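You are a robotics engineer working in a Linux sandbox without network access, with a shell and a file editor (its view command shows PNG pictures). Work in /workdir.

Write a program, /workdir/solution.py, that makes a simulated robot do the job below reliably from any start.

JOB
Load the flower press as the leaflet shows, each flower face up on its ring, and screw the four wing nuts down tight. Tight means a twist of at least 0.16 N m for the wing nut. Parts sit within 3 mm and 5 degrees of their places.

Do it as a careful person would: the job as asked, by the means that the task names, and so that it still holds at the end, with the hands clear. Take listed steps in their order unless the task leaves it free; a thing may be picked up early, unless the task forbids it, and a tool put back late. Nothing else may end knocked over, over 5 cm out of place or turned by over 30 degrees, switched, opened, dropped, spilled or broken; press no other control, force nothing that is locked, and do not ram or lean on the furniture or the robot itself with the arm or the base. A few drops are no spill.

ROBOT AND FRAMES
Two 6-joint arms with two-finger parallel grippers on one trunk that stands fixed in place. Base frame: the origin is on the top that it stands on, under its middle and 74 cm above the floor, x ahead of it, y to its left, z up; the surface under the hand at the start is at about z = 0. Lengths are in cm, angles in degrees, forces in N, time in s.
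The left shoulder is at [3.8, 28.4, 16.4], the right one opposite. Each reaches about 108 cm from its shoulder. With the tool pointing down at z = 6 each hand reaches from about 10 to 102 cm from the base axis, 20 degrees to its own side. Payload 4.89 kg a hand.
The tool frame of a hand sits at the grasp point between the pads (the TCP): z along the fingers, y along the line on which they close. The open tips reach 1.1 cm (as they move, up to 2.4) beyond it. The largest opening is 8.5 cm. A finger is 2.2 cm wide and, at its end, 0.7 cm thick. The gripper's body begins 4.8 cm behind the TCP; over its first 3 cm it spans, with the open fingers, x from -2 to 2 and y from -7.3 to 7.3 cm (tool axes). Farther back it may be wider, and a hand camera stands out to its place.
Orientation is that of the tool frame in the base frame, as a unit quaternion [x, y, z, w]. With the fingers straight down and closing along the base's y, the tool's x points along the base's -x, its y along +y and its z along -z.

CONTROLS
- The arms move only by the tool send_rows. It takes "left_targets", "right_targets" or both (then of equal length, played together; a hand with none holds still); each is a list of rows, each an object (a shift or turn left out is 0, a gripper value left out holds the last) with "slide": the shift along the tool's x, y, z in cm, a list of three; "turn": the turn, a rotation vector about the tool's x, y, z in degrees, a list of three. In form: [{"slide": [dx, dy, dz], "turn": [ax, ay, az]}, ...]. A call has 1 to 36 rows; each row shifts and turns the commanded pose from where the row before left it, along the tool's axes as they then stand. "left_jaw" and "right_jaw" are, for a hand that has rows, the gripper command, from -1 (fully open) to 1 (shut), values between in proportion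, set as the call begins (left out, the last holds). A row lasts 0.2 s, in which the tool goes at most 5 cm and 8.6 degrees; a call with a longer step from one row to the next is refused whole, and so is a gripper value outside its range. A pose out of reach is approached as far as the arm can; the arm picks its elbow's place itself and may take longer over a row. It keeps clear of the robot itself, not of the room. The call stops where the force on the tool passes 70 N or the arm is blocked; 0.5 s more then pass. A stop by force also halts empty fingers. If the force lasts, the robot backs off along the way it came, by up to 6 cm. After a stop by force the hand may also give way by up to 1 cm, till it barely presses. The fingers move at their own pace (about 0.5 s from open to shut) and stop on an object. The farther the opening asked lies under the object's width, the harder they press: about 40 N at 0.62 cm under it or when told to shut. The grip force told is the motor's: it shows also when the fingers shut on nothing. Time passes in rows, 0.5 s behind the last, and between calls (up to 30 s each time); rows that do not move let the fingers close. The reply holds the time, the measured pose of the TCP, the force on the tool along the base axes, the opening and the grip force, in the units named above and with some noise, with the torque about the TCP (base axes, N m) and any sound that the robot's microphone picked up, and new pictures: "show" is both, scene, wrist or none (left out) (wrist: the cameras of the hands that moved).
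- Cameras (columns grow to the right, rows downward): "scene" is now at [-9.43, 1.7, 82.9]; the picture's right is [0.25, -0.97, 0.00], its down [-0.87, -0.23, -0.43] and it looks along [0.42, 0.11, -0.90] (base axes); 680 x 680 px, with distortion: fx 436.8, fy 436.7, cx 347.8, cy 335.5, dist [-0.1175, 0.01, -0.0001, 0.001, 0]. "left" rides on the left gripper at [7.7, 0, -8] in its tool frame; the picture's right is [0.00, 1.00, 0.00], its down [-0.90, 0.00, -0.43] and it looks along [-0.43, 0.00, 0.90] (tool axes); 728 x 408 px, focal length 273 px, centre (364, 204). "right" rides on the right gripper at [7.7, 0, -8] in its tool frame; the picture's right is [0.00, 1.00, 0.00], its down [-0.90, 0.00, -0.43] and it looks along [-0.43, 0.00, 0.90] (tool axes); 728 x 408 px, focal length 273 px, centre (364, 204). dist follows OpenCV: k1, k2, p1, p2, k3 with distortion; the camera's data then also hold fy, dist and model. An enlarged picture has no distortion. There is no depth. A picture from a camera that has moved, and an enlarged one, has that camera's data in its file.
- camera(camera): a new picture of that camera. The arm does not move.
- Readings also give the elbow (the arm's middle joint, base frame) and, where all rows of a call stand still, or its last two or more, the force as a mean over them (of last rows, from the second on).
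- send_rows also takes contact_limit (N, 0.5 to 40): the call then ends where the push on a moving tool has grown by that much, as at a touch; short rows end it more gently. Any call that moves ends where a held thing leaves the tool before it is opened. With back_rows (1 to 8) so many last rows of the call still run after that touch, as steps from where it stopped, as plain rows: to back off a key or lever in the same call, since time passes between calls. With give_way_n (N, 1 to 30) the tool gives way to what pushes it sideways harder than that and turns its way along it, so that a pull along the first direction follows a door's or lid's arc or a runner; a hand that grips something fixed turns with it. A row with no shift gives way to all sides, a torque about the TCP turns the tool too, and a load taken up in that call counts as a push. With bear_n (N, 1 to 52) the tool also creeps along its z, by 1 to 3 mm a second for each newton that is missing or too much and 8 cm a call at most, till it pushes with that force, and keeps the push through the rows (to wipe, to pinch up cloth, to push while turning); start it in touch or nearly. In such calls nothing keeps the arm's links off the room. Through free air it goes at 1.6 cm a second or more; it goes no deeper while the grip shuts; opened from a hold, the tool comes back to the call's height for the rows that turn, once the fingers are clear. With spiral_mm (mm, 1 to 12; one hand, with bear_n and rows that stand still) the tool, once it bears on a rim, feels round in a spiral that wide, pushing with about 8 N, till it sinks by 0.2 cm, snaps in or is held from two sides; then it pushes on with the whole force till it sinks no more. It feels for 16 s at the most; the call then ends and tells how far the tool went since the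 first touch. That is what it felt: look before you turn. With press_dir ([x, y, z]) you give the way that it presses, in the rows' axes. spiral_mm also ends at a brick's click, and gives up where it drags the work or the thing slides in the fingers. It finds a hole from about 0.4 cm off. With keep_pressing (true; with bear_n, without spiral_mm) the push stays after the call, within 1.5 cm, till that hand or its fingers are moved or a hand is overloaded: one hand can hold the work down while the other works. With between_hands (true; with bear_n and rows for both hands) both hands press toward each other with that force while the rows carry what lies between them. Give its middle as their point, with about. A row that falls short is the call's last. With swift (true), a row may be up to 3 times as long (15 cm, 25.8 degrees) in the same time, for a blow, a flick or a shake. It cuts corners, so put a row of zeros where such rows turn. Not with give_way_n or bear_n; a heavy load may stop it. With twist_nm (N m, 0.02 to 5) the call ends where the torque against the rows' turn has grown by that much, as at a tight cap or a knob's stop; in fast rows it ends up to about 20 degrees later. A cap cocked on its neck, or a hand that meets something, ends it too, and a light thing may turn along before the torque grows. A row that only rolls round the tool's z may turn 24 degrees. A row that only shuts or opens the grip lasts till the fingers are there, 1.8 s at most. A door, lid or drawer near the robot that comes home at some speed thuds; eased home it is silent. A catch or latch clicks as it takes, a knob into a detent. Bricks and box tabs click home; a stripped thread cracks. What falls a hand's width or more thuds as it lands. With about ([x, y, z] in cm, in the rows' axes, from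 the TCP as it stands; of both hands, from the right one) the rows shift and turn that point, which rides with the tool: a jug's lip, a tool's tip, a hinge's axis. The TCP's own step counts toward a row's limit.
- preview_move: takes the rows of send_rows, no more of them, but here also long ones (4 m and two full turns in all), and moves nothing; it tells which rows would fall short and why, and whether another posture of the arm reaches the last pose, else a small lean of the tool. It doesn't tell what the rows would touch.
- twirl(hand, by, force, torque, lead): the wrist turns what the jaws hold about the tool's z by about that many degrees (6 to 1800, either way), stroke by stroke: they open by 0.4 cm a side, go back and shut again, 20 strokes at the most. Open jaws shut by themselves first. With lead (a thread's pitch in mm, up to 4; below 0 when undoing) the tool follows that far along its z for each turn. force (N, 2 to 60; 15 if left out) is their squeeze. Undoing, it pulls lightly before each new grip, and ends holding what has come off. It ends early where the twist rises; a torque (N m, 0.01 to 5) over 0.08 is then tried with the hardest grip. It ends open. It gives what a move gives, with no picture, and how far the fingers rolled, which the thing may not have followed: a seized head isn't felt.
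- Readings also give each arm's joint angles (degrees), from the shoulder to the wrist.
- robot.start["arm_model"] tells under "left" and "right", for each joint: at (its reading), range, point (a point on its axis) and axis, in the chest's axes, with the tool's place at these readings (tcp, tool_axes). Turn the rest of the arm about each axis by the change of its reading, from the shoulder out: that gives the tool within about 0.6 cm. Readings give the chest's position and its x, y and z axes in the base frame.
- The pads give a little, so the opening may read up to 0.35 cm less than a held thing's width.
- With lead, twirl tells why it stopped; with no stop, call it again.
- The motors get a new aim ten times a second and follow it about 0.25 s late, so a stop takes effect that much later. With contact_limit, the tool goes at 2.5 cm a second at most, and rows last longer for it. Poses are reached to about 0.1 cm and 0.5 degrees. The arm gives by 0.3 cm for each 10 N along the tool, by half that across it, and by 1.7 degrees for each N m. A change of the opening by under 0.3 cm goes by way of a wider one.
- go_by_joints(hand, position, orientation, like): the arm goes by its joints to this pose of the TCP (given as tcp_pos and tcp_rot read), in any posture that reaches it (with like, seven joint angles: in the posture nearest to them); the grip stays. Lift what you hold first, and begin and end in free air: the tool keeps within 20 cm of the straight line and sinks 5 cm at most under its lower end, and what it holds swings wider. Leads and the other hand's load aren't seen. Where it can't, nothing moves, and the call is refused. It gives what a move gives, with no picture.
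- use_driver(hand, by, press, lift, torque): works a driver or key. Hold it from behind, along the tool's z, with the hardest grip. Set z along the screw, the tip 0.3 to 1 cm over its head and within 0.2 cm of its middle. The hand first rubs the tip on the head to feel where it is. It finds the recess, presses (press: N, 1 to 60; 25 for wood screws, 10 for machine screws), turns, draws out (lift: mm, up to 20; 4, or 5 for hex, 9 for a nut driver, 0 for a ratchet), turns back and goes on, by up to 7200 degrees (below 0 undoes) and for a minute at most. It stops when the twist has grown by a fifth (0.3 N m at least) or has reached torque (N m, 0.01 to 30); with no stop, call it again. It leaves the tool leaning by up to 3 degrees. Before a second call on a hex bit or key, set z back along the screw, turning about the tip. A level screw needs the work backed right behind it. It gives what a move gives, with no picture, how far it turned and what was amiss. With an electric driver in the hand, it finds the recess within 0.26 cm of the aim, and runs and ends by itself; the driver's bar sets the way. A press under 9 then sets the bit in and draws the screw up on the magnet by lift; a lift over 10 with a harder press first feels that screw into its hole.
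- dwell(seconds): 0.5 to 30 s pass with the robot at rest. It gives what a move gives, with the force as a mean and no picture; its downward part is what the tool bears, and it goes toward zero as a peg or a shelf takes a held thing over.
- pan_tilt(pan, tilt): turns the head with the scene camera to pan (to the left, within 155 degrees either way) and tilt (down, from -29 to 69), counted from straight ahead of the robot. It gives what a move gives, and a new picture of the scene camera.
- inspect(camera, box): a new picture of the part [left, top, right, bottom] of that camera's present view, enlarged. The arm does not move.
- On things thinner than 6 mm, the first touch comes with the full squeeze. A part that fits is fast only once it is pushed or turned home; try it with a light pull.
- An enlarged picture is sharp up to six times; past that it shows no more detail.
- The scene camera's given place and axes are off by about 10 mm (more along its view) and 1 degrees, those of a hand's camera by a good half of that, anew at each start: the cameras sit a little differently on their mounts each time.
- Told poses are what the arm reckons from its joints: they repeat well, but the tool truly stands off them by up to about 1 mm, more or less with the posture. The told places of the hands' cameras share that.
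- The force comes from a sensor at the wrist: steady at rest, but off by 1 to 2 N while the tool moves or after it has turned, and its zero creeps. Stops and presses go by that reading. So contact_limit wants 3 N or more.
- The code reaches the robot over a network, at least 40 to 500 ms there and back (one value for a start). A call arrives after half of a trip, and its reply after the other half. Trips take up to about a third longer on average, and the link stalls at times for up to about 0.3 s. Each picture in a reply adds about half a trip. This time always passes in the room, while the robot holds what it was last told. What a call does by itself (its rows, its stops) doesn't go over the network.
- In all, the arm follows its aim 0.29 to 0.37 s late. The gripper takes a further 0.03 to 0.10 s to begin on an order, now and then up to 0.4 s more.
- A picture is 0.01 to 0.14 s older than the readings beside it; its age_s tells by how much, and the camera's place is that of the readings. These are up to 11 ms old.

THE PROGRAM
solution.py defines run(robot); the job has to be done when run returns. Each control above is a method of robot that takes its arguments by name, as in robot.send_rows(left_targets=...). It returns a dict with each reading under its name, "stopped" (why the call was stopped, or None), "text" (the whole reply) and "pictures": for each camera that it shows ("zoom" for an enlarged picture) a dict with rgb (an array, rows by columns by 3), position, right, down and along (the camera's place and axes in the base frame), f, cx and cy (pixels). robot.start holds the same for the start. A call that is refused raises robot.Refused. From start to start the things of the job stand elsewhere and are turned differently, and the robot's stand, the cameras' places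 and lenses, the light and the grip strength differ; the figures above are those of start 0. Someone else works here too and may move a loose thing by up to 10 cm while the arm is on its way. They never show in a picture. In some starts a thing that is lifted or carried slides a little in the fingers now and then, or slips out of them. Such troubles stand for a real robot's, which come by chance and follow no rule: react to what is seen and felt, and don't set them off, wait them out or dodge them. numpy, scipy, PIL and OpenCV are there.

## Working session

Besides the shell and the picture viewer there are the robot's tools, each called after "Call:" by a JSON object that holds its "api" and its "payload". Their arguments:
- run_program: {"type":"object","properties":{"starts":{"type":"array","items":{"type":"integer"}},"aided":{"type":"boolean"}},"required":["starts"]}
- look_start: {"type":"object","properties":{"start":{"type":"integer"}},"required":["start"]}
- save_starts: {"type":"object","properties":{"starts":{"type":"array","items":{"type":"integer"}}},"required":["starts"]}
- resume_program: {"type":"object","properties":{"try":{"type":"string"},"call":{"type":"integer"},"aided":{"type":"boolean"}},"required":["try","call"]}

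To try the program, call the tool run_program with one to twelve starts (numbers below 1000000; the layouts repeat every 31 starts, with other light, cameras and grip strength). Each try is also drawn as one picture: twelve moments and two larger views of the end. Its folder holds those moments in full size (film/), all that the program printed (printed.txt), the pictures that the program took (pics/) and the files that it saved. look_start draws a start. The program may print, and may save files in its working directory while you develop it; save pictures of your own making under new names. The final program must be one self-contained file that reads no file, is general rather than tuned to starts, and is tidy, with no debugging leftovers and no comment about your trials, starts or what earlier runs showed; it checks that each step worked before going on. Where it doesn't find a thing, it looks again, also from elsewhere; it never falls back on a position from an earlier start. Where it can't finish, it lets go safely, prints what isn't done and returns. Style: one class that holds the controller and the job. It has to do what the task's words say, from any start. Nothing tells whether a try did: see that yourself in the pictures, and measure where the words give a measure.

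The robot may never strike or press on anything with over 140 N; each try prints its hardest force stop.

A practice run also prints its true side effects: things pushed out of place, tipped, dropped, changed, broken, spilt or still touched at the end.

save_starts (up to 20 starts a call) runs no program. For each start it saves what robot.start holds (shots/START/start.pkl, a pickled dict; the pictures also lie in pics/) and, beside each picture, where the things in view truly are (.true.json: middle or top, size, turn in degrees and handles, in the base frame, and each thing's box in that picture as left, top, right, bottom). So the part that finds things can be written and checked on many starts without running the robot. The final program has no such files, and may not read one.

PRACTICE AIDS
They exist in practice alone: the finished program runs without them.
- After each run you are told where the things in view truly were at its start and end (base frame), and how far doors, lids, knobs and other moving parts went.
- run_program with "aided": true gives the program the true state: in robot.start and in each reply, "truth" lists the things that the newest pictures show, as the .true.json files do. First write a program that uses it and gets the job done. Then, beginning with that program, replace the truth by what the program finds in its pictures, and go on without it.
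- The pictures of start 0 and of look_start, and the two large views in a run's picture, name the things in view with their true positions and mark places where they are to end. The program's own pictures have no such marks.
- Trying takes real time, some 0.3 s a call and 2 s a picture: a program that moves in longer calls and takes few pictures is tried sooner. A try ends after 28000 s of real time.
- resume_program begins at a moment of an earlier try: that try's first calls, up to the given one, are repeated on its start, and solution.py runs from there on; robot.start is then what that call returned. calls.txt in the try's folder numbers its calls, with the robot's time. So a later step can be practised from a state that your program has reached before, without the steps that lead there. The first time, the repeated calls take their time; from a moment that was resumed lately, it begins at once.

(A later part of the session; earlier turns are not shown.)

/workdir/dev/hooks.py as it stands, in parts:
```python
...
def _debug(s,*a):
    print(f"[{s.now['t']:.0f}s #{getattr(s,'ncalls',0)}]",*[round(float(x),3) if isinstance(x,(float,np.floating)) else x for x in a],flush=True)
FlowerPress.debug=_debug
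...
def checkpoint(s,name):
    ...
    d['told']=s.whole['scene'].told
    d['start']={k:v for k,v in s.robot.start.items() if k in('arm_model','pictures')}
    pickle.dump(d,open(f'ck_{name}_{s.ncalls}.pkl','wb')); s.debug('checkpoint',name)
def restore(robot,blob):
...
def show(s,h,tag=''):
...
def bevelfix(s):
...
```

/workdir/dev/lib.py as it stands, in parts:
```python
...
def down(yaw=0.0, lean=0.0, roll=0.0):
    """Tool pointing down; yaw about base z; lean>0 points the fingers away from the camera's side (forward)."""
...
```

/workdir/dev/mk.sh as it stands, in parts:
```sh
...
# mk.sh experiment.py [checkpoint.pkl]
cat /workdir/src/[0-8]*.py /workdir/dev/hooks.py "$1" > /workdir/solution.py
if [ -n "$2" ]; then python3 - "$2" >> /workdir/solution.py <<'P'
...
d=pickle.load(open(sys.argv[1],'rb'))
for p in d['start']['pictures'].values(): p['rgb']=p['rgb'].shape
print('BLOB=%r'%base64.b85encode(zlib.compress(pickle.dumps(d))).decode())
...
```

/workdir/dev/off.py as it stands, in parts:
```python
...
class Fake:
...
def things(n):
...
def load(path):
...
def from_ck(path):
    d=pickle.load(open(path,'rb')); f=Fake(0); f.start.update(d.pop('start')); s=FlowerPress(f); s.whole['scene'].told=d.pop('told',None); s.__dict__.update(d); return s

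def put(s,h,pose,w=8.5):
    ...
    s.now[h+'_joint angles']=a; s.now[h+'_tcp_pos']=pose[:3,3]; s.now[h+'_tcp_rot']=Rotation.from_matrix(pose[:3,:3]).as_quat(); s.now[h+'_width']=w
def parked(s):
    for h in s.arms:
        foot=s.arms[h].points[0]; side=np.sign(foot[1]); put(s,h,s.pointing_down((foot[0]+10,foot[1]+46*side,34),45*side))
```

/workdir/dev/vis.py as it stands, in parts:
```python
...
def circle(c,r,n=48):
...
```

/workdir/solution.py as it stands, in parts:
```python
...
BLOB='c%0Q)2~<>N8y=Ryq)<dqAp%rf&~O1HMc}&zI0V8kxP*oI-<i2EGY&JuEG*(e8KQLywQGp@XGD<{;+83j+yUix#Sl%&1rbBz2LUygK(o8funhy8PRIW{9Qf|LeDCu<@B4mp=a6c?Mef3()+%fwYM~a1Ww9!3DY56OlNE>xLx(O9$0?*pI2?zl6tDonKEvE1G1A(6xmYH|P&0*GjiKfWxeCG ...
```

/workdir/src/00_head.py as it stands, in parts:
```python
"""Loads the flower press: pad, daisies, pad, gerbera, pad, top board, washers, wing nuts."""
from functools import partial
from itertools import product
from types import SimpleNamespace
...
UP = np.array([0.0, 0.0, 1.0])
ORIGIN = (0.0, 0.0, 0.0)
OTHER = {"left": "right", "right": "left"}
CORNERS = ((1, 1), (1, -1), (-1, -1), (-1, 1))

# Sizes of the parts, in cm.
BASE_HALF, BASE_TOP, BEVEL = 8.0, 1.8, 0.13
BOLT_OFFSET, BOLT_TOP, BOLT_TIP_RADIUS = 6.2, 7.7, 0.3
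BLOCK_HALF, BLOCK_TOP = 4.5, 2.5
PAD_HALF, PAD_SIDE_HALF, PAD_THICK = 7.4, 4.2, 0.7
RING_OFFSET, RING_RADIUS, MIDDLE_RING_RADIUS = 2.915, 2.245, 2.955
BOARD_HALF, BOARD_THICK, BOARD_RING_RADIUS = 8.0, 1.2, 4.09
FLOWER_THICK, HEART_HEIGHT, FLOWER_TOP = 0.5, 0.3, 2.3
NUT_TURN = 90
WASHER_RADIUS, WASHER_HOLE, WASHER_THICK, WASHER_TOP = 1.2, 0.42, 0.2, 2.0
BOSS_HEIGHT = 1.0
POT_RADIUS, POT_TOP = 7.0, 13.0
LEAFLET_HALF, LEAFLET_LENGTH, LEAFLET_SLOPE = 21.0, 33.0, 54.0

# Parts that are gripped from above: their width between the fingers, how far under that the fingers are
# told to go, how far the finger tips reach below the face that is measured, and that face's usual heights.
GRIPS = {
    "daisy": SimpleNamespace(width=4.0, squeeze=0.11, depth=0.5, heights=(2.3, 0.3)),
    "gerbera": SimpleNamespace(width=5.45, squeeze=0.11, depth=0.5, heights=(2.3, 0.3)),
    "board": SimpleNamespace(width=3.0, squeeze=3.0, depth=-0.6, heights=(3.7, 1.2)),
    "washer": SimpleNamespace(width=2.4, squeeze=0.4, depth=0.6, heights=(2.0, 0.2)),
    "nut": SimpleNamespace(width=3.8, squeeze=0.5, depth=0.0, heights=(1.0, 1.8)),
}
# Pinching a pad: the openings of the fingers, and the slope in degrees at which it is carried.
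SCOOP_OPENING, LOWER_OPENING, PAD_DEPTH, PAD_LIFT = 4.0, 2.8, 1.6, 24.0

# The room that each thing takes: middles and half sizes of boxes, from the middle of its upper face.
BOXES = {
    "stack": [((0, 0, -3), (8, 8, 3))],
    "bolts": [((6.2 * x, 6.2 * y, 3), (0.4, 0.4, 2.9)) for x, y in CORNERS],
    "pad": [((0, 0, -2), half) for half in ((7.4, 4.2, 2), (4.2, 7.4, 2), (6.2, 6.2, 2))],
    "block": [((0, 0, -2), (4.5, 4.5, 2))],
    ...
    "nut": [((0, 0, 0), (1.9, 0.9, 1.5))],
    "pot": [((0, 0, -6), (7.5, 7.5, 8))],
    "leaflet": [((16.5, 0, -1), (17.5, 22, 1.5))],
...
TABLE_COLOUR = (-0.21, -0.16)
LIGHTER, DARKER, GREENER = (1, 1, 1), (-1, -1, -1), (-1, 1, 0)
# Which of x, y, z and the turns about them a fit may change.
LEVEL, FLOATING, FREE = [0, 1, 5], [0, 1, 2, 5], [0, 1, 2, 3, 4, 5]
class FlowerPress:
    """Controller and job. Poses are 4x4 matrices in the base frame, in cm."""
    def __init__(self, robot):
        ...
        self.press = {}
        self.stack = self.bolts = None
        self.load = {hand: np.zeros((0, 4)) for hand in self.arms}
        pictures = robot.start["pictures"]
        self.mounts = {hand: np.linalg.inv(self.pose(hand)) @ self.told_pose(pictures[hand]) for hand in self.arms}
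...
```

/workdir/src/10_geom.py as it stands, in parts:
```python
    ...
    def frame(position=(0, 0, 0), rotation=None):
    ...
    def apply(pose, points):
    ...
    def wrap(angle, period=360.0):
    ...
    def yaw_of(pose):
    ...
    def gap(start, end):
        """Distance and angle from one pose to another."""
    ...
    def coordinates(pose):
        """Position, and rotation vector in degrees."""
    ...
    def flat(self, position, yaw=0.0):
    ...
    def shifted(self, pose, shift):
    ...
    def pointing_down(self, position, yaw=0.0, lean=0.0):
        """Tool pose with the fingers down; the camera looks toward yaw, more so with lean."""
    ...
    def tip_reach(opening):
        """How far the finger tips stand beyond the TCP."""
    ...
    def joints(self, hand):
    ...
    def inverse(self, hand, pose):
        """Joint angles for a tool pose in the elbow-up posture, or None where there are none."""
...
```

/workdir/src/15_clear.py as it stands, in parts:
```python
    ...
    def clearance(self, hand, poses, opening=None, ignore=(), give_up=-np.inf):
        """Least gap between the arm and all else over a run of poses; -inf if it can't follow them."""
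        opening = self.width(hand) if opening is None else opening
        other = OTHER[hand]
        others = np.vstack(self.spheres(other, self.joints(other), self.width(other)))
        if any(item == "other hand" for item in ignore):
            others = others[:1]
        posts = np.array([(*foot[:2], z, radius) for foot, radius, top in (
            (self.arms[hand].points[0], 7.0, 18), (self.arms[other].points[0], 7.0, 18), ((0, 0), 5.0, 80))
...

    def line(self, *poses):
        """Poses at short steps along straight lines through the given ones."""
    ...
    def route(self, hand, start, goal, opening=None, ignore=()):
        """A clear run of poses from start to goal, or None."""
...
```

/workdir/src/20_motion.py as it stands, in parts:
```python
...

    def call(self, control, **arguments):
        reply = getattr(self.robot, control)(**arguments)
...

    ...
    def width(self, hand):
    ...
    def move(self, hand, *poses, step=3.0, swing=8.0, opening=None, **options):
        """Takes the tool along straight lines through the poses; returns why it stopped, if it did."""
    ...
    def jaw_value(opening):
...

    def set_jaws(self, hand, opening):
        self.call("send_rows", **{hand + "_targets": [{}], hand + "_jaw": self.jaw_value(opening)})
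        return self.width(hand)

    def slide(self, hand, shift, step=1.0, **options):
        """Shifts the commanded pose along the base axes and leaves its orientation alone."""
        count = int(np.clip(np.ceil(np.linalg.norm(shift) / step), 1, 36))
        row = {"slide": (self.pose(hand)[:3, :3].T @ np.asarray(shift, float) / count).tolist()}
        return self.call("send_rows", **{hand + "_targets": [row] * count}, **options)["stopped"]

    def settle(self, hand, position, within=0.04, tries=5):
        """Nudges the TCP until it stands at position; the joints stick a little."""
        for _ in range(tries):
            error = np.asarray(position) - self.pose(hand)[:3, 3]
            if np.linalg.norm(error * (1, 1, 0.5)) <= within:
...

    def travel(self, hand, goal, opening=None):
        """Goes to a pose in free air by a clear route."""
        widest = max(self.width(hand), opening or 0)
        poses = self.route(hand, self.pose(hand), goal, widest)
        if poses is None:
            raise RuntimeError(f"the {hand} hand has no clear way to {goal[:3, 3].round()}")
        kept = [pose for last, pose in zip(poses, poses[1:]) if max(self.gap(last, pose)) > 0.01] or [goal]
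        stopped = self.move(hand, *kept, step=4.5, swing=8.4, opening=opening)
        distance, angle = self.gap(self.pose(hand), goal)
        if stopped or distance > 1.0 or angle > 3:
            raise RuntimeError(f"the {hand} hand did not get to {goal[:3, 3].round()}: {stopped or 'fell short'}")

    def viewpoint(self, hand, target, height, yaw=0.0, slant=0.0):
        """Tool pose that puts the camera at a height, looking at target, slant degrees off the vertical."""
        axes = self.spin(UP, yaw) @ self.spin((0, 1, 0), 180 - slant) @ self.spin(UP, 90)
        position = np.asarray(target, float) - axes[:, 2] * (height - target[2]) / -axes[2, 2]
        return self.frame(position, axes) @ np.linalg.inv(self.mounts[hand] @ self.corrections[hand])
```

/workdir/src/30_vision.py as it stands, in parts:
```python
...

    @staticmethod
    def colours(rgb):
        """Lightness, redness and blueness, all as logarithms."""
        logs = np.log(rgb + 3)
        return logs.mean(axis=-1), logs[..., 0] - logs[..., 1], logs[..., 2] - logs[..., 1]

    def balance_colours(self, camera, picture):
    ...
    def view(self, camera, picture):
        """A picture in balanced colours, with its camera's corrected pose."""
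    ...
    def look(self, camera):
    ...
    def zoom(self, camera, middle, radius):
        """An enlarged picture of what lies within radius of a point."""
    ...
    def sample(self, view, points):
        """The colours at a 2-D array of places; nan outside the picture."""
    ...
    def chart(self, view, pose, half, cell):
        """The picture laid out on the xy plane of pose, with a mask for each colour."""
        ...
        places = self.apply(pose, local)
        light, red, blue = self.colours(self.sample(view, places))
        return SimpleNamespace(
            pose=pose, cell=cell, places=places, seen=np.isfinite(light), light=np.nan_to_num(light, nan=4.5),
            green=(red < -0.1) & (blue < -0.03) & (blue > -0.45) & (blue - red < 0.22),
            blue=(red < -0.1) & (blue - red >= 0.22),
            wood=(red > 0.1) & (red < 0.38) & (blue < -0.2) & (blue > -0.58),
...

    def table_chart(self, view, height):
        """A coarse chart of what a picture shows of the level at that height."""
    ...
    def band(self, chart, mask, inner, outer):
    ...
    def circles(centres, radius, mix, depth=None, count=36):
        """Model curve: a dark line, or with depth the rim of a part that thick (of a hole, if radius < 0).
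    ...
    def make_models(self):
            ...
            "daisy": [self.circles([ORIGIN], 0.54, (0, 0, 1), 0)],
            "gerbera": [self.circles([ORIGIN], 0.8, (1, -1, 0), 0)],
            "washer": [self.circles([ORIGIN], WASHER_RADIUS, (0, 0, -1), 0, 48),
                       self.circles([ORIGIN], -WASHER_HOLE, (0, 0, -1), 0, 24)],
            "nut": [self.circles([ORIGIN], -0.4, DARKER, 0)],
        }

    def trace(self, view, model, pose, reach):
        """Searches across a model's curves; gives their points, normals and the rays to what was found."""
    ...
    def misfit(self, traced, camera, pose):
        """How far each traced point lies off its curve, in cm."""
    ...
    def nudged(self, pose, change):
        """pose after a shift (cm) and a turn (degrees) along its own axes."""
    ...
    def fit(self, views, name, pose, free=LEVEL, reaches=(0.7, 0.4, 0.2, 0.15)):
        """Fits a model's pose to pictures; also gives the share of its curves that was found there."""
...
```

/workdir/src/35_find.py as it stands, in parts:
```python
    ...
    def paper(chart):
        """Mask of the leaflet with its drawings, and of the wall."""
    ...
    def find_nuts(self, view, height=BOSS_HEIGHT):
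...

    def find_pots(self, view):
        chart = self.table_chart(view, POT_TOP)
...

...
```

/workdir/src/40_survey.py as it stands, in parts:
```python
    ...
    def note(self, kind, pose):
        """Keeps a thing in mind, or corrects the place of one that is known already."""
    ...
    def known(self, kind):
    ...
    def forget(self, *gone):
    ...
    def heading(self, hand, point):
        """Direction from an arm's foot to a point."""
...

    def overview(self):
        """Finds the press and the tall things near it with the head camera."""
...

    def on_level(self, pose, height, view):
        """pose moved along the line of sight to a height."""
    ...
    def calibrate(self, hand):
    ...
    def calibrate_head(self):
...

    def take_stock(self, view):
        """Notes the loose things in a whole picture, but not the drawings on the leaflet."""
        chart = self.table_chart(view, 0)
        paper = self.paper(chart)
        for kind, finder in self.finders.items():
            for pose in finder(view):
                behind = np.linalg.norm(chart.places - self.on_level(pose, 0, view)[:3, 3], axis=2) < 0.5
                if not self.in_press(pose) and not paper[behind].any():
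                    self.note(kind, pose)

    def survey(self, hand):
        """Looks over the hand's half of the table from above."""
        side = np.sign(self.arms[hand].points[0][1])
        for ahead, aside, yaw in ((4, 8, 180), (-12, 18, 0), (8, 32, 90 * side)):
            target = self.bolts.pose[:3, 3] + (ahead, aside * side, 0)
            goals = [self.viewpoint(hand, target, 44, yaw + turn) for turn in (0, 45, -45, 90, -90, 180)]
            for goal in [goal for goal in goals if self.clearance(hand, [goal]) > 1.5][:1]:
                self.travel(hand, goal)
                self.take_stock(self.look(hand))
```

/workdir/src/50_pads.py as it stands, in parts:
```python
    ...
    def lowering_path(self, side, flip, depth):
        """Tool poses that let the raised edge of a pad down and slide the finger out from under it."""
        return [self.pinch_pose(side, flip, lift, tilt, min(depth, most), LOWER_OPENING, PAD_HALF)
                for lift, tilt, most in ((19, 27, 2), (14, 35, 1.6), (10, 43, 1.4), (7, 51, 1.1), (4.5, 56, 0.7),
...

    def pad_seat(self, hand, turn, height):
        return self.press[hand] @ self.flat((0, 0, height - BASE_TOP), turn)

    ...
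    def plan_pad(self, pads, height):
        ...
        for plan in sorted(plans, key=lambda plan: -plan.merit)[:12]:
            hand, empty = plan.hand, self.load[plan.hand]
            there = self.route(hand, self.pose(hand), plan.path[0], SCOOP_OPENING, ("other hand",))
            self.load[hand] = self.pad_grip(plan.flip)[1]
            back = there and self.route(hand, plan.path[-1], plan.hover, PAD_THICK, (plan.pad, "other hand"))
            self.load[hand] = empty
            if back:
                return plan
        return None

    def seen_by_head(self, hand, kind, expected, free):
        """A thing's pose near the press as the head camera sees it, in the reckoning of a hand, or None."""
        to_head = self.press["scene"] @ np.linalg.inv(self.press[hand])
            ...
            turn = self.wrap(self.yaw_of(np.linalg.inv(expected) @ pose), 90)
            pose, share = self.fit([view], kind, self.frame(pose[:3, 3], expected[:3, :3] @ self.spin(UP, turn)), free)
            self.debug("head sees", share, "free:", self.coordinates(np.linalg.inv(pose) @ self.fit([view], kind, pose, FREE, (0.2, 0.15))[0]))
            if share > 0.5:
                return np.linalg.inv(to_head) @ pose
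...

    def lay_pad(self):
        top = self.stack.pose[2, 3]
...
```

```bash
cd /workdir; cat > dev/o9.py <<'E'
exec(open('dev/off.py').read())
exec(open('dev/hooks.py').read().split('def bevelfix')[1].join(['def bevelfix','']))
s=from_ck('runs/030_start0/ck_nut_on_338.pkl')
fs=sorted(glob.glob('runs/030_start0/pics/*_zoom.png'))[-7:]
ims=[]
for f in (fs[3],fs[4]):
    v=s.view('left',load(f)); tool=v.told@np.linalg.inv(s.mounts['left'])
    exp=s.flat(s.apply(tool,(0,0,2.26)))
    ch=s.chart(v,exp,2.2,0.01); rgb=np.nan_to_num(s.sample(v,ch.places)).astype(np.uint8)
    p,sh=s.fit([v],'nut',exp,[0,1],(0.45,0.3,0.2,0.2)); d=p[:2,3]-exp[:2,3]; print(sh,d)
    for r in (40,70): cv2.circle(rgb,(int(220+d[1]*100),int(220+d[0]*100)),r,(255,0,0),1)
    ims.append(rgb)
s=from_ck('runs/023_start0/ck_pad3_194.pkl'); bevelfix(s)
for kind,files,pos in (('gerbera',(191,194),(45.96,-10.57)),('daisy',(93,96),(46.62,19.05))):
  for n in files:
    v=s.view('left',load(f'runs/023_start0/pics/{n:03d}_zoom.png')); exp=s.flat((*pos,2.3))
    for r in ((0.68,0.72,0.76) if kind=='gerbera' else (0.5,0.54,0.58)):
        s.models[kind][0]=s.circles([ORIGIN],r,s.models[kind][0].mix,0)
        p,sh=s.fit([v],kind,exp,[0,1],(0.45,0.3,0.2,0.2)); e=s.misfit(s.trace(v,s.models[kind],p,0.2),v.pose,p)
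        print(kind,n,r,round(sh,2),p[:2,3],np.median(e).round(3))
Image.fromarray(np.hstack(ims)).save('/tmp/m.png')
E
python3 dev/o9.py; python3 -c "
exec(open('/workdir/dev/off.py').read())
s=FlowerPress(Fake(0)); print([a.points[0] for a in s.arms.values()])"
```

```text
0.8055555555555556 [ 0.21 -0.12]
0.8055555555555556 [ 0.21 -0.12]
gerbera 191 0.68 0.0 [ 45.96 -10.57] nan
gerbera 191 0.72 0.0 [ 45.96 -10.57] nan
gerbera 191 0.76 0.0 [ 45.96 -10.57] nan
gerbera 194 0.68 0.61 [ 45.97 -10.6 ] 0.051
gerbera 194 0.72 1.0 [ 45.96 -10.56] 0.011
gerbera 194 0.76 1.0 [ 45.96 -10.56] -0.029
daisy 93 0.5 0.36 [46.37 19.37] 0.005
daisy 93 0.54 0.28 [46.38 19.4 ] -0.022
daisy 93 0.58 0.28 [46.5  19.16] 0.006
daisy 96 0.5 1.0 [46.68 19.04] 0.034
daisy 96 0.54 1.0 [46.66 19.04] -0.002
daisy 96 0.58 0.81 [46.66 19.01] -0.045
[array([ 6.  , 42.  , 16.41]), array([  6.  , -42.  ,  16.41])]
numpy/_core/fromnumeric.py:3860: RuntimeWarning: Mean of empty slice.
  return _methods._mean(a, axis=axis, dtype=dtype,
numpy/_core/_methods.py:144: RuntimeWarning: invalid value encountered in scalar divide
  ret = ret.dtype.type(ret / rcount)
```

View /tmp/m.png

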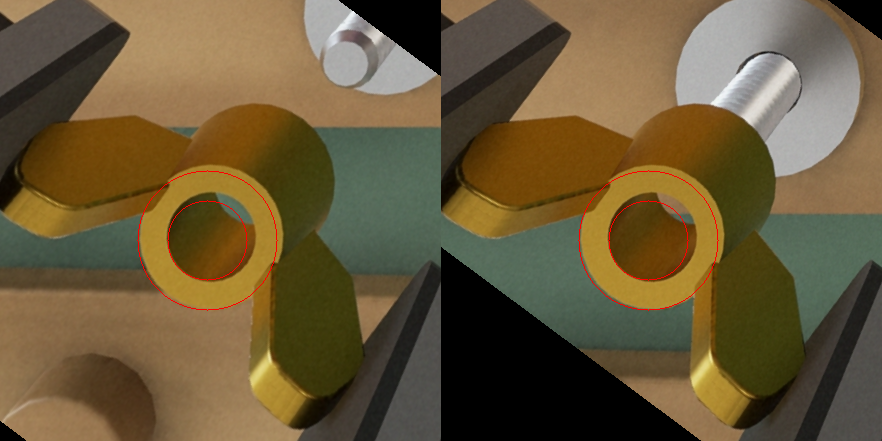

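```bash
cd /workdir; cp -r src /tmp/src_ctx2; python3 - <<'E'
def sub(p,*pairs):
    t=open(p).read()
    for a,b in pairs:
        assert a in t,(p,a)
        t=t.replace(a,b)
    open(p,'w').write(t)
t=open('src/00_head.py').read()
i=t.index('FLOWER_THICK, HEART'); j=t.index('# The room that each')
t=t[:i]+'''FLOWER_THICK, HEART_HEIGHT, FLOWER_TOP = 0.5, 0.3, 2.3
WASHER_RADIUS, WASHER_HOLE, WASHER_THICK, WASHER_TOP, WASHER_SPACING = 1.2, 0.42, 0.2, 2.0, 5.0
BOSS_HEIGHT, BOSS_RADIUS, BORE_RADIUS, THREAD_PITCH = 1.0, 0.72, 0.43, 0.125
POT_RADIUS, POT_TOP = 7.0, 13.0
LEAFLET_HALF, LEAFLET_LENGTH, LEAFLET_SLOPE = 21.0, 33.0, 54.0

# Parts that are gripped from above: their width between the fingers, how far under that the fingers are told
# to go, how far the finger tips reach below the face that is measured, that face's height above the part's
# foot, and the heights that the part may lie on.
GRIPS = {
    "daisy": SimpleNamespace(width=4.0, squeeze=0.11, depth=0.5, face=HEART_HEIGHT, rests=(2.0, 0, 1.0)),
    "gerbera": SimpleNamespace(width=5.44, squeeze=0.11, depth=0.5, face=HEART_HEIGHT, rests=(2.0, 0, 1.0)),
    "board": SimpleNamespace(width=3.0, squeeze=3.0, depth=-0.6, face=BOARD_THICK, rests=(BLOCK_TOP, 0)),
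    "washer": SimpleNamespace(width=2.4, squeeze=0.4, depth=0.6, face=WASHER_THICK, rests=(1.8, 0, 0.8)),
    "nut": SimpleNamespace(width=3.85, squeeze=0.55, depth=0.0, face=BOSS_HEIGHT, rests=(0, 0.8)),
}
FLOWERS = ("daisy", "gerbera")
# Pinching a pad: the openings of the fingers, and the slope in degrees at which it is carried.
SCOOP_OPENING, LOWER_OPENING, PAD_DEPTH, PAD_LIFT = 4.0, 2.8, 1.6, 24.0
# Twists on a wing nut in N m: the one aimed at, and the least that counts as tight with a margin.
AIMED_TWIST, LEAST_TWIST = 0.26, 0.21
TRIES = 6

'''+t[j:]
open('src/00_head.py','w').write(t)
sub('src/00_head.py',
('''    "pot": [''','''    "lid": [((0, 0, 1.5), (1.5, 1.5, 1.5))],
    "fitted nut": [((0, 0, 0), (1.9, 1.9, 1.2))],
    "pot": ['''),
('''        self.stack = self.bolts = None
        self.load = {hand: np.zeros((0, 4)) for hand in self.arms}
''','''        self.stack = self.bolts = self.rail = self.held = None
        self.level = BASE_TOP
        self.pad_shift = np.eye(4)
        self.busy = "left"
        self.load = {hand: NO_LOAD for hand in self.arms}
'''),
('''OTHER = {''','''NO_LOAD = np.zeros((0, 4))
OTHER = {'''))
sub('src/15_clear.py',
('''        others = np.vstack(self.spheres(other, self.joints(other), self.width(other)))
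        if any(item == "other hand" for item in ignore):
            others = others[:1]
''','''        parked = any(item == "parked" for item in ignore)
        posture = self.inverse(other, self.parking(other)) if parked else self.joints(other)
        others = np.vstack(self.spheres(other, posture, self.width(other)))
'''),
('''if it can't follow them."""''','''if it can't follow them.

        ignore holds things to leave out; with "table" that too, and with "parked" the other arm counts as parked.
        """'''))
t=open('src/20_motion.py').read()
i=t.index('    def set_jaws'); j=t.index('    def slide')
t=t[:i]+'''    def set_jaws(self, hand, opening):
        for _ in range(3):
            reply = self.call("send_rows", **{hand + "_targets": [{}], hand + "_jaw": self.jaw_value(opening)})
            if not reply["stopped"]:
                break
        return self.width(hand)

    def roll(self, hand, degrees, step=23.0, sink=0.0, **options):
        """Turns the tool about its own axis; clockwise for a tool that points down."""
        count = int(np.ceil(abs(degrees) / step))
        row = {"turn": [0, 0, degrees / count], "slide": [0, 0, sink / count]}
        return self.call("send_rows", **{hand + "_targets": [row] * count}, **options)["stopped"]

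'''+t[j:]
i=t.index('    def travel'); j=t.index('    def viewpoint')
t=t[:i]+'''    def travel(self, hand, goal, opening=None):
        """Goes to a pose in free air by a clear route."""
        self.busy = hand
        for _ in range(3):
            poses = self.route(hand, self.pose(hand), goal, max(self.width(hand), opening or 0))
            self.require(poses, f"the {hand} hand has no clear way to {goal[:3, 3].round()}")
            kept = [pose for last, pose in zip(poses, poses[1:]) if max(self.gap(last, pose)) > 0.01] or [goal]
            stopped = self.move(hand, *kept, step=4.5, swing=8.4, opening=opening)
            distance, angle = self.gap(self.pose(hand), goal)
            if not stopped and distance < 1.0 and angle < 3:
                return
            if stopped and not ("left the tool" in stopped and self.still_held(hand)):
                break
        raise RuntimeError(f"the {hand} hand did not get to {goal[:3, 3].round()}: {stopped or 'it fell short'}")

'''+t[j:]
t=t.replace('''    def call(self''','''    @staticmethod
    def require(condition, trouble):
        if not condition:
            raise RuntimeError(trouble)

    def call(self''')
open('src/20_motion.py','w').write(t)
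sub('src/30_vision.py',
('''[self.circles([ORIGIN], 0.8, (1, -1, 0), 0)]''','''[self.circles([ORIGIN], 0.73, (1, -1, 0), 0)]'''),
('''            "nut": [self.circles([ORIGIN], -0.4, DARKER, 0)],
''',''),
('''        light, red, blue = self.colours(self.sample(view, places))
''','''        rgb = self.sample(view, places)
        light, red, blue = self.colours(rgb)
'''),
('''places=places, seen=np.isfinite(light), light=np.nan_to_num(light, nan=4.5),
''','''places=places, seen=np.isfinite(light), light=np.nan_to_num(light, nan=4.5),
            rgb=np.nan_to_num(rgb, nan=90),
'''))
sub('src/00_head.py',('LIGHTER, DARKER, GREENER = (1, 1, 1), (-1, -1, -1), (-1, 1, 0)','LIGHTER, GREENER = (1, 1, 1), (-1, 1, 0)'))
sub('src/35_find.py',
('''    def find_pots(''','''    def find_flat_ring(self, view, pose, inner, outer, within):
        """The middle of a flat metal ring or disc near a pose, and how well it shows."""
        cell = 0.015
        chart = self.chart(view, pose, within + outer + 0.1, cell)
        blur = max(1.2, 0.7 * self.gap(view.pose, pose)[0] / view.f / cell)
        slopes = ndimage.gaussian_gradient_magnitude(np.log(chart.rgb + 20), blur, axes=(0, 1))
        edges = np.minimum(slopes.max(axis=2) * blur / 0.03, 1)
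        rims = np.mean([self.band(chart, edges, radius - cell, radius + cell) for radius in (inner, outer) if radius], axis=0)
        score = rims - self.band(chart, edges, inner and inner + 0.07, outer - 0.07)
        score *= np.linalg.norm(chart.places - pose[:3, 3], axis=2) < within
        best = np.unravel_index(score.argmax(), score.shape)
        return self.frame(chart.places[best], pose[:3, :3]), score[best]

    @staticmethod
    def table_top(chart):
        """Mask of the green table with all that stands on it."""
        labels, _ = ndimage.label(chart.green)
        large = np.bincount(labels.ravel()) * chart.cell ** 2 > 60
        large[0] = False
        hull = np.zeros(labels.shape, np.uint8)
        if large.any():
            cv2.fillConvexPoly(hull, cv2.convexHull(np.argwhere(large[labels])[:, ::-1].astype(np.int32)), 1)
        return hull > 0

    def find_pots('''))
t=open('src/40_survey.py').read()
i=t.index('    def park'); j=t.index('    def overview')
t=t[:i]+'''    def parking(self, hand):
        x, y, _ = self.arms[hand].points[0]
        return self.pointing_down((x + 30, y + 3 * np.sign(y), 40))

    def park(self, hand):
        if self.gap(self.pose(hand), self.parking(hand))[0] > 2:
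            self.travel(hand, self.parking(hand))

    def take_over(self, hand):
        """Gets the other hand out of the way."""
        self.park(OTHER[hand])
        self.busy = hand

'''+t[j:]
i=t.index('    def take_stock')
t=t[:i]+'''    def take_stock(self, view):
        """Notes the loose things in a whole picture, but not what is in the press or drawn on the leaflet."""
        chart = self.table_chart(view, 0)
        elsewhere = self.paper(chart) | ~self.table_top(chart)
        for kind, finder in self.finders.items():
            for pose in finder(view):
                behind = np.linalg.norm(chart.places - self.on_level(pose, 0, view)[:3, 3], axis=2) < 0.5
                heights = np.linspace(BASE_TOP, self.stack.pose[2, 3], 3)
                if not (elsewhere[behind].any() or any(self.in_press(self.on_level(pose, z, view)) for z in heights)):
                    self.note(kind, pose)
        if not self.known("pot"):
            for pose in self.find_pots(view):
                self.note("pot", pose)

    def look_down(self, hand, target, height, yaw=None):
        """Puts a hand's camera straight over a point; False if there is no room for that."""
        yaw = self.heading(hand, target) if yaw is None else yaw
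        for turn in (0, 45, -45, 90, -90, 180):
            goal = self.viewpoint(hand, target, height, yaw + turn)
            if self.clearance(hand, [goal]) > 1.5 and self.route(hand, self.pose(hand), goal):
                self.travel(hand, goal)
                return True
        return False

    def survey(self, hand, spots=((4, 8, 180), (-12, 18, 0), (8, 32, 90)), height=44):
        """Looks over the hand's half of the table from above."""
        self.take_over(hand)
        side = np.sign(self.arms[hand].points[0][1])
        for ahead, aside, yaw in spots:
            if self.look_down(hand, self.bolts.pose[:3, 3] + (ahead, aside * side, 0), height, yaw * side):
                self.take_stock(self.look(hand))

    def stock(self, kind):
        """The known parts of a kind; if there are none, they are looked for from farther and from nearer."""
        closer = [(ahead, aside, 0) for ahead, aside in product((-14, 14), (10, 30, 48))]
        for hand, options in product((self.busy, OTHER[self.busy]), ({}, {"spots": closer, "height": 30})):
            if not self.known(kind):
                self.survey(hand, **options)
        self.require(self.known(kind), f"no loose {kind} is to be seen")
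        return self.known(kind)

    def get_ready(self):
        self.things = []
        self.overview()
        for hand in ("right", "left"):
            self.calibrate(hand)
            self.survey(hand)
            self.park(hand)
        self.calibrate_head()
        for first, second in combinations(self.known("washer"), 2):
            x, y, _ = second.pose[:3, 3] - first.pose[:3, 3]
            if abs(np.hypot(x, y) - WASHER_SPACING) < 0.4:
                self.rail = np.degrees(np.arctan2(y, x))
        self.debug([(t.kind, *t.pose[:2, 3].round().astype(int).tolist()) for t in self.things], self.rail)

'''
open('src/40_survey.py','w').write(t)
sub('src/00_head.py',('import product','import combinations, product'))

t=open('src/50_pads.py').read()
t=t.replace('"other hand"','"parked"')
i=t.index('        return [self.pinch_pose(side, flip, lift, tilt, min'); j=t.index('    def pad_seat')
t=t[:i]+'''        return [self.pinch_pose(side @ self.frame((-back, 0, 0)), flip, lift, tilt, min(depth, most), LOWER_OPENING, PAD_HALF)
                for lift, tilt, most, back in ((19, 27, 2, 0.15), (14, 33, 1.6, 0.25), (10, 38, 1.4, 0.3), (7, 42, 1.2, 0.35),
                                               (4.5, 45, 0.8, 0.35), (3, 45, 0.3, 0.35), (2.5, 45, -1, 0.35))]

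'''+t[j:]
t=t.replace('''            hand, empty = plan.hand, self.load[plan.hand]
''','''            hand = plan.hand
''').replace("self.load[hand] = empty","self.load[hand] = NO_LOAD")
t=t.replace('''                return plan
        return None
''','''                return plan
        raise RuntimeError("no hand has room to take a pad to the press")
''')
t=t.replace('''            self.debug("head sees", share, "free:", self.coordinates(np.linalg.inv(pose) @ self.fit([view], kind, pose, FREE, (0.2, 0.15))[0]))
''','''            self.debug("head sees", share)
''')
t=t.replace('''    def seen_by_head(self, hand, kind, expected, free):
        """A thing's pose''','''    def seen_by_head(self, hand, expected, free):
        """A pad's pose''').replace("self.fit([view], kind, self.frame","self.fit([view], \"pad\", self.frame")
i=t.index('    def lay_pad')
t=t[:i]+'''    def pinch_pad(self, plan):
        """Measures a pad on its block, slips a finger under its edge and lifts it."""
        hand, pad = plan.hand, plan.pad
        self.take_over(hand)
        self.travel(hand, plan.path[0], SCOOP_OPENING)
        expected = self.flat((*pad.pose[:2, 3], BLOCK_TOP + PAD_THICK), self.yaw_of(pad.pose))
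        pose, share = self.fit([self.zoom(hand, pad.pose[:3, 3], 8)], "pad", expected)
        self.debug("close", share, self.coordinates(pose))
        if share < 0.5:
            self.forget(pad)
            raise RuntimeError("a pad is not where it was")
        pad.pose = pose
        path = self.scoop_path(pose, plan.turn, plan.flip)
        self.move(hand, *path[:2], contact_limit=10)
        self.require(not self.now["stopped"] and not self.move(hand, path[2], step=0.8, contact_limit=8),
                     "a finger does not get under the pad")
        self.move(hand, *path[3:-1], step=1.3, swing=4)
        grip, spheres = self.pad_grip(plan.flip)
        self.held = SimpleNamespace(hand=hand, kind="pad", pose=grip, width=PAD_THICK, back=path[:-3:-1],
                                    opening=SCOOP_OPENING, away=path[-3::-1])
        self.set_jaws(hand, 0)
        self.move(hand, path[-1], step=1.5)
        pad.kind, pad.pose = "block", self.shifted(pose, -PAD_THICK * UP)
        self.require(self.still_held(hand), "the pad did not come along")
        self.load[hand] = spheres

    def lower_pad(self, hand, seat):
        """Lets the far edge of the held pad down between the bolts; False if it catches on them."""
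        rise = BOLT_TOP - seat[2, 3]
        for stages in ((rise, 0.55), (1.5, 0.35)), ((0.25, 0.1),):
            seen = self.seen_by_head(hand, self.pose(hand) @ self.held.pose, LEVEL)
            self.require(seen is not None, "the head camera does not see the held pad")
            self.debug("grip change", self.coordinates(np.linalg.inv(self.pose(hand) @ self.held.pose) @ seen))
            self.held.pose = np.linalg.inv(self.pose(hand)) @ seen
            for height, back in stages:
                goal = self.shifted(self.tilted_pad(seat), height * UP - back * seat[:3, 0]) @ np.linalg.inv(self.held.pose)
                self.move(hand, goal, step=0.5, swing=3, contact_limit=5)
                show(self, hand, "down")
                if self.gap(self.pose(hand), goal)[0] > 0.5:
                    return False
        return True

    def lay_pad(self):
        top = self.stack.pose[2, 3]
        plan = self.plan_pad(self.stock("pad"), self.level)
        hand, seat = plan.hand, plan.seat
        self.debug("plan", plan.merit, hand, plan.pad.pose[:2, 3], plan.flip, plan.turn, self.yaw_of(seat))
        self.pinch_pad(plan)
        self.travel(hand, plan.hover)
        for tries_left in (2, 1, 0):
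            if self.lower_pad(hand, seat):
                break
            self.slide(hand, (plan.hover[2, 3] - self.pose(hand)[2, 3]) * UP)
            self.require(tries_left, "the pad catches on the bolts")
        tips = self.apply(np.linalg.inv(self.held.pose), (0, 0, self.tip_reach(PAD_THICK)))
        path = self.lowering_path(seat @ self.frame((0, tips[1], top - self.level)), plan.flip, PAD_HALF + tips[0] + 0.2)
        self.release(hand, LOWER_OPENING)
        self.move(hand, *path, step=0.6, swing=4)
        self.move(hand, self.shifted(path[-1], 7 * UP - 3 * seat[:3, 0]), step=2)
        place = self.pad_seat(hand, 0, top + PAD_THICK)
        seen = self.seen_by_head(hand, place, FREE)
        self.require(seen is not None, "the pad is not to be seen in the press")
        error = self.coordinates(np.linalg.inv(place) @ seen)
        self.debug("laid pad", error)
        self.require(np.abs(error[:3]).max() < 0.5 and np.abs(error[3:]).max() < 4, "the pad lies askew in the press")
        self.level = top + PAD_THICK
        self.stack.pose = self.shifted(self.stack.pose, PAD_THICK * UP)

'''
open('src/50_pads.py','w').write(t)
E
cat > src/55_pick.py <<'E'
    # ------------------------------------------------- gripping from above

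    def grip_pose(self, kind, pose, yaw):
        grip = GRIPS[kind]
        return self.pointing_down(pose[:3, 3] + (self.tip_reach(grip.width) - grip.depth) * UP, yaw)

    def lookouts(self, hand, kind, pose, yaw):
        """Two tool poses above a part: one with the camera straight over it, one ready to go down."""
        ready = self.shifted(self.grip_pose(kind, pose, yaw), (8 if kind == "board" else 4.5) * UP)
        return [self.nudged(ready, (-self.mounts[hand][0, 3], 0, -5, 0, 0, 0)), ready]

    def grip_yaws(self, thing):
        """A nut is gripped by its wing tips, a washer across the rail that it lies on."""
        if thing.kind == "nut":
            return self.yaw_of(thing.pose) + np.array([90, 270])
        if thing.kind == "washer" and self.rail is not None and abs(thing.pose[2, 3] - WASHER_TOP) < 0.3:
            return self.rail + np.array([0, 180])
        return np.arange(0, 360, 30)

    def plan_pick(self, things):
        """The part, hand and yaw that leave enough room and need the least travel; strays in the press come first."""
        plans = []
        for thing, hand in product([thing for thing in things if self.in_press(thing.pose)] or things, self.arms):
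            for yaw in self.grip_yaws(thing):
                pose = self.grip_pose(thing.kind, thing.pose, yaw)
                room = self.clearance(hand, self.line(*self.lookouts(hand, thing.kind, thing.pose, yaw), pose),
                                      GRIPS[thing.kind].width + 1.2, (thing, self.stack, "table", "parked"), -1)
                roll = abs(self.wrap(yaw - self.heading(hand, pose[:3, 3])))
                if room > -1:
                    plans.append((min(room, 1.5) - self.gap(self.pose(hand), pose)[0] / 200 - roll / 500, thing, hand, yaw))
        self.require(plans, f"no hand has room to grip a {things[0].kind}")
        return max(plans, key=lambda plan: plan[0])[1:]

    def refine(self, view, kind, pose):
        """A part's exact pose at the height of a rough one, and how well it fits."""
        if kind == "nut":
            return self.find_flat_ring(view, pose, BORE_RADIUS, BOSS_RADIUS, 0.8)
        if kind == "board":
            return self.fit([view], kind, pose, FLOATING, (0.4, 0.2, 0.15))
        return self.fit([view], kind, pose, [0, 1], (0.45, 0.3, 0.2, 0.2))

    def sight(self, hand, thing, within):
        """The camera's place and the part's pose in an enlarged picture, if the part is about where it was."""
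        grip, best = GRIPS[thing.kind], (0.45, None)
        view = self.zoom(hand, thing.pose[:3, 3], 12 if thing.kind == "board" else 3.2 + within)
        for height in (thing.pose[2, 3], *np.add(grip.rests, grip.face)):
            expected = self.on_level(thing.pose, height, view)
            for pose in self.finders[thing.kind](view, height):
                if self.gap(pose, expected)[0] < within + 1:
                    pose, share = self.refine(view, thing.kind, pose)
                    self.debug("sight", thing.kind, share, pose[:3, 3], self.yaw_of(pose))
                    best = max(best, (share, pose), key=lambda fit: fit[0])
            if best[0] > 0.7:
                break
        return view.pose[:3, 3], best[1]

    def locate(self, hand, thing, yaw):
        """Measures a part from two sides and ends above it; a part that isn't there is forgotten."""
        rays = []
        for index, within in enumerate((2.0, 1.5)):
            self.travel(hand, self.lookouts(hand, thing.kind, thing.pose, yaw)[index], GRIPS[thing.kind].width + 1.2)
            camera, pose = self.sight(hand, thing, within)
            if pose is None:
                self.forget(thing)
                raise RuntimeError(f"a {thing.kind} is not where it was")
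            rays.append((camera, pose[:3, 3] - camera))
            thing.pose = self.flat(pose[:3, 3], self.yaw_of(thing.pose if index else pose))
        (first, along), (second, across) = rays
        lengths = np.linalg.lstsq(np.c_[along, -across], second - first, rcond=None)[0]
        point = first + lengths[0] * along
        miss = np.linalg.norm(point - second - lengths[1] * across)
        self.debug("locate", thing.kind, point, "miss", miss)
        self.require(miss < 0.25 and abs(point[2] - thing.pose[2, 3]) < 1.2, f"a {thing.kind} moved while it was measured")
        thing.pose = self.flat(point, self.yaw_of(thing.pose))

    def close_on_flower(self, hand, opening):
        """Shuts the fingers in short steps until they just bear on a flower; more would crush it."""
        for tighter in (0, 0.02, 0.04):
            self.set_jaws(hand, opening - tighter + 0.33)
            self.set_jaws(hand, opening - tighter)
            if self.now[hand + "_finger_force"] >= 0.6:
                return

    def pick(self, kind):
        """Takes up a part and gives the hand that holds it."""
        grip = GRIPS[kind]
        thing, hand, yaw = self.plan_pick(self.stock(kind))
        self.debug("pick", kind, hand, thing.pose[:3, 3], yaw)
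        self.take_over(hand)
        self.locate(hand, thing, yaw)
        if kind == "nut":
            yaw += self.wrap(self.grip_yaws(thing)[0] - yaw, 180)
        goal = self.grip_pose(kind, thing.pose, yaw)
        self.move(hand, self.shifted(goal, (4 if kind == "board" else 2.5) * UP), opening=grip.width + 0.7)
        self.require(not self.move(hand, self.shifted(goal, 0.9 * UP), step=0.5, contact_limit=5), f"the way to a {kind} is blocked")
        if self.move(hand, goal, step=0.15, contact_limit=4):
            self.slide(hand, 0.06 * UP)
        else:
            self.settle(hand, goal[:3, 3], 0.08, 2)
        if kind in FLOWERS:
            self.close_on_flower(hand, grip.width - grip.squeeze)
        else:
            self.set_jaws(hand, grip.width - grip.squeeze)
        show(self, hand, "gripped")
        here, above = self.pose(hand), self.shifted(self.pose(hand), 4 * UP)
        self.held = SimpleNamespace(hand=hand, kind=kind, pose=np.linalg.inv(here) @ thing.pose, width=grip.width,
                                    back=[above, here], opening=grip.width + 0.8, away=[above])
        self.slide(hand, 4 * UP, step=1.5)
        self.forget(thing)
        if kind == "board" and thing.pose[2, 3] > BLOCK_TOP:
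            self.note("block", self.shifted(thing.pose, -BOARD_THICK * UP))
        self.require(self.still_held(hand), f"the {kind} did not come along")
        spots = [(x, y, -0.6) for x, y in product(np.linspace(-7.2, 7.2, 7), repeat=2)] if kind == "board" else [ORIGIN]
        self.load[hand] = np.c_[self.apply(self.held.pose, spots), np.full(len(spots), 1.1 if kind == "board" else grip.width / 2)]
        return hand

    def still_held(self, hand):
        """Whether the part is between the fingers; measures anew where it is in them."""
        held = self.held
        if held is None or held.hand != hand or abs(self.width(hand) - held.width) > 0.3:
            return False
        if held.kind == "pad":
            return True
        expected = self.pose(hand) @ held.pose
        view = self.zoom(hand, expected[:3, 3], 12 if held.kind == "board" else 2.4)
        if held.kind == "board":
            pose, share = self.fit([view], "board", expected, FREE)
        else:
            pose, share = self.refine(view, held.kind, expected)
        self.debug("in hand", held.kind, share, self.coordinates(np.linalg.inv(expected) @ pose))
        if share > 0.4:
            held.pose = np.linalg.inv(self.pose(hand)) @ pose
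        return share > 0.4

    def release(self, hand, opening):
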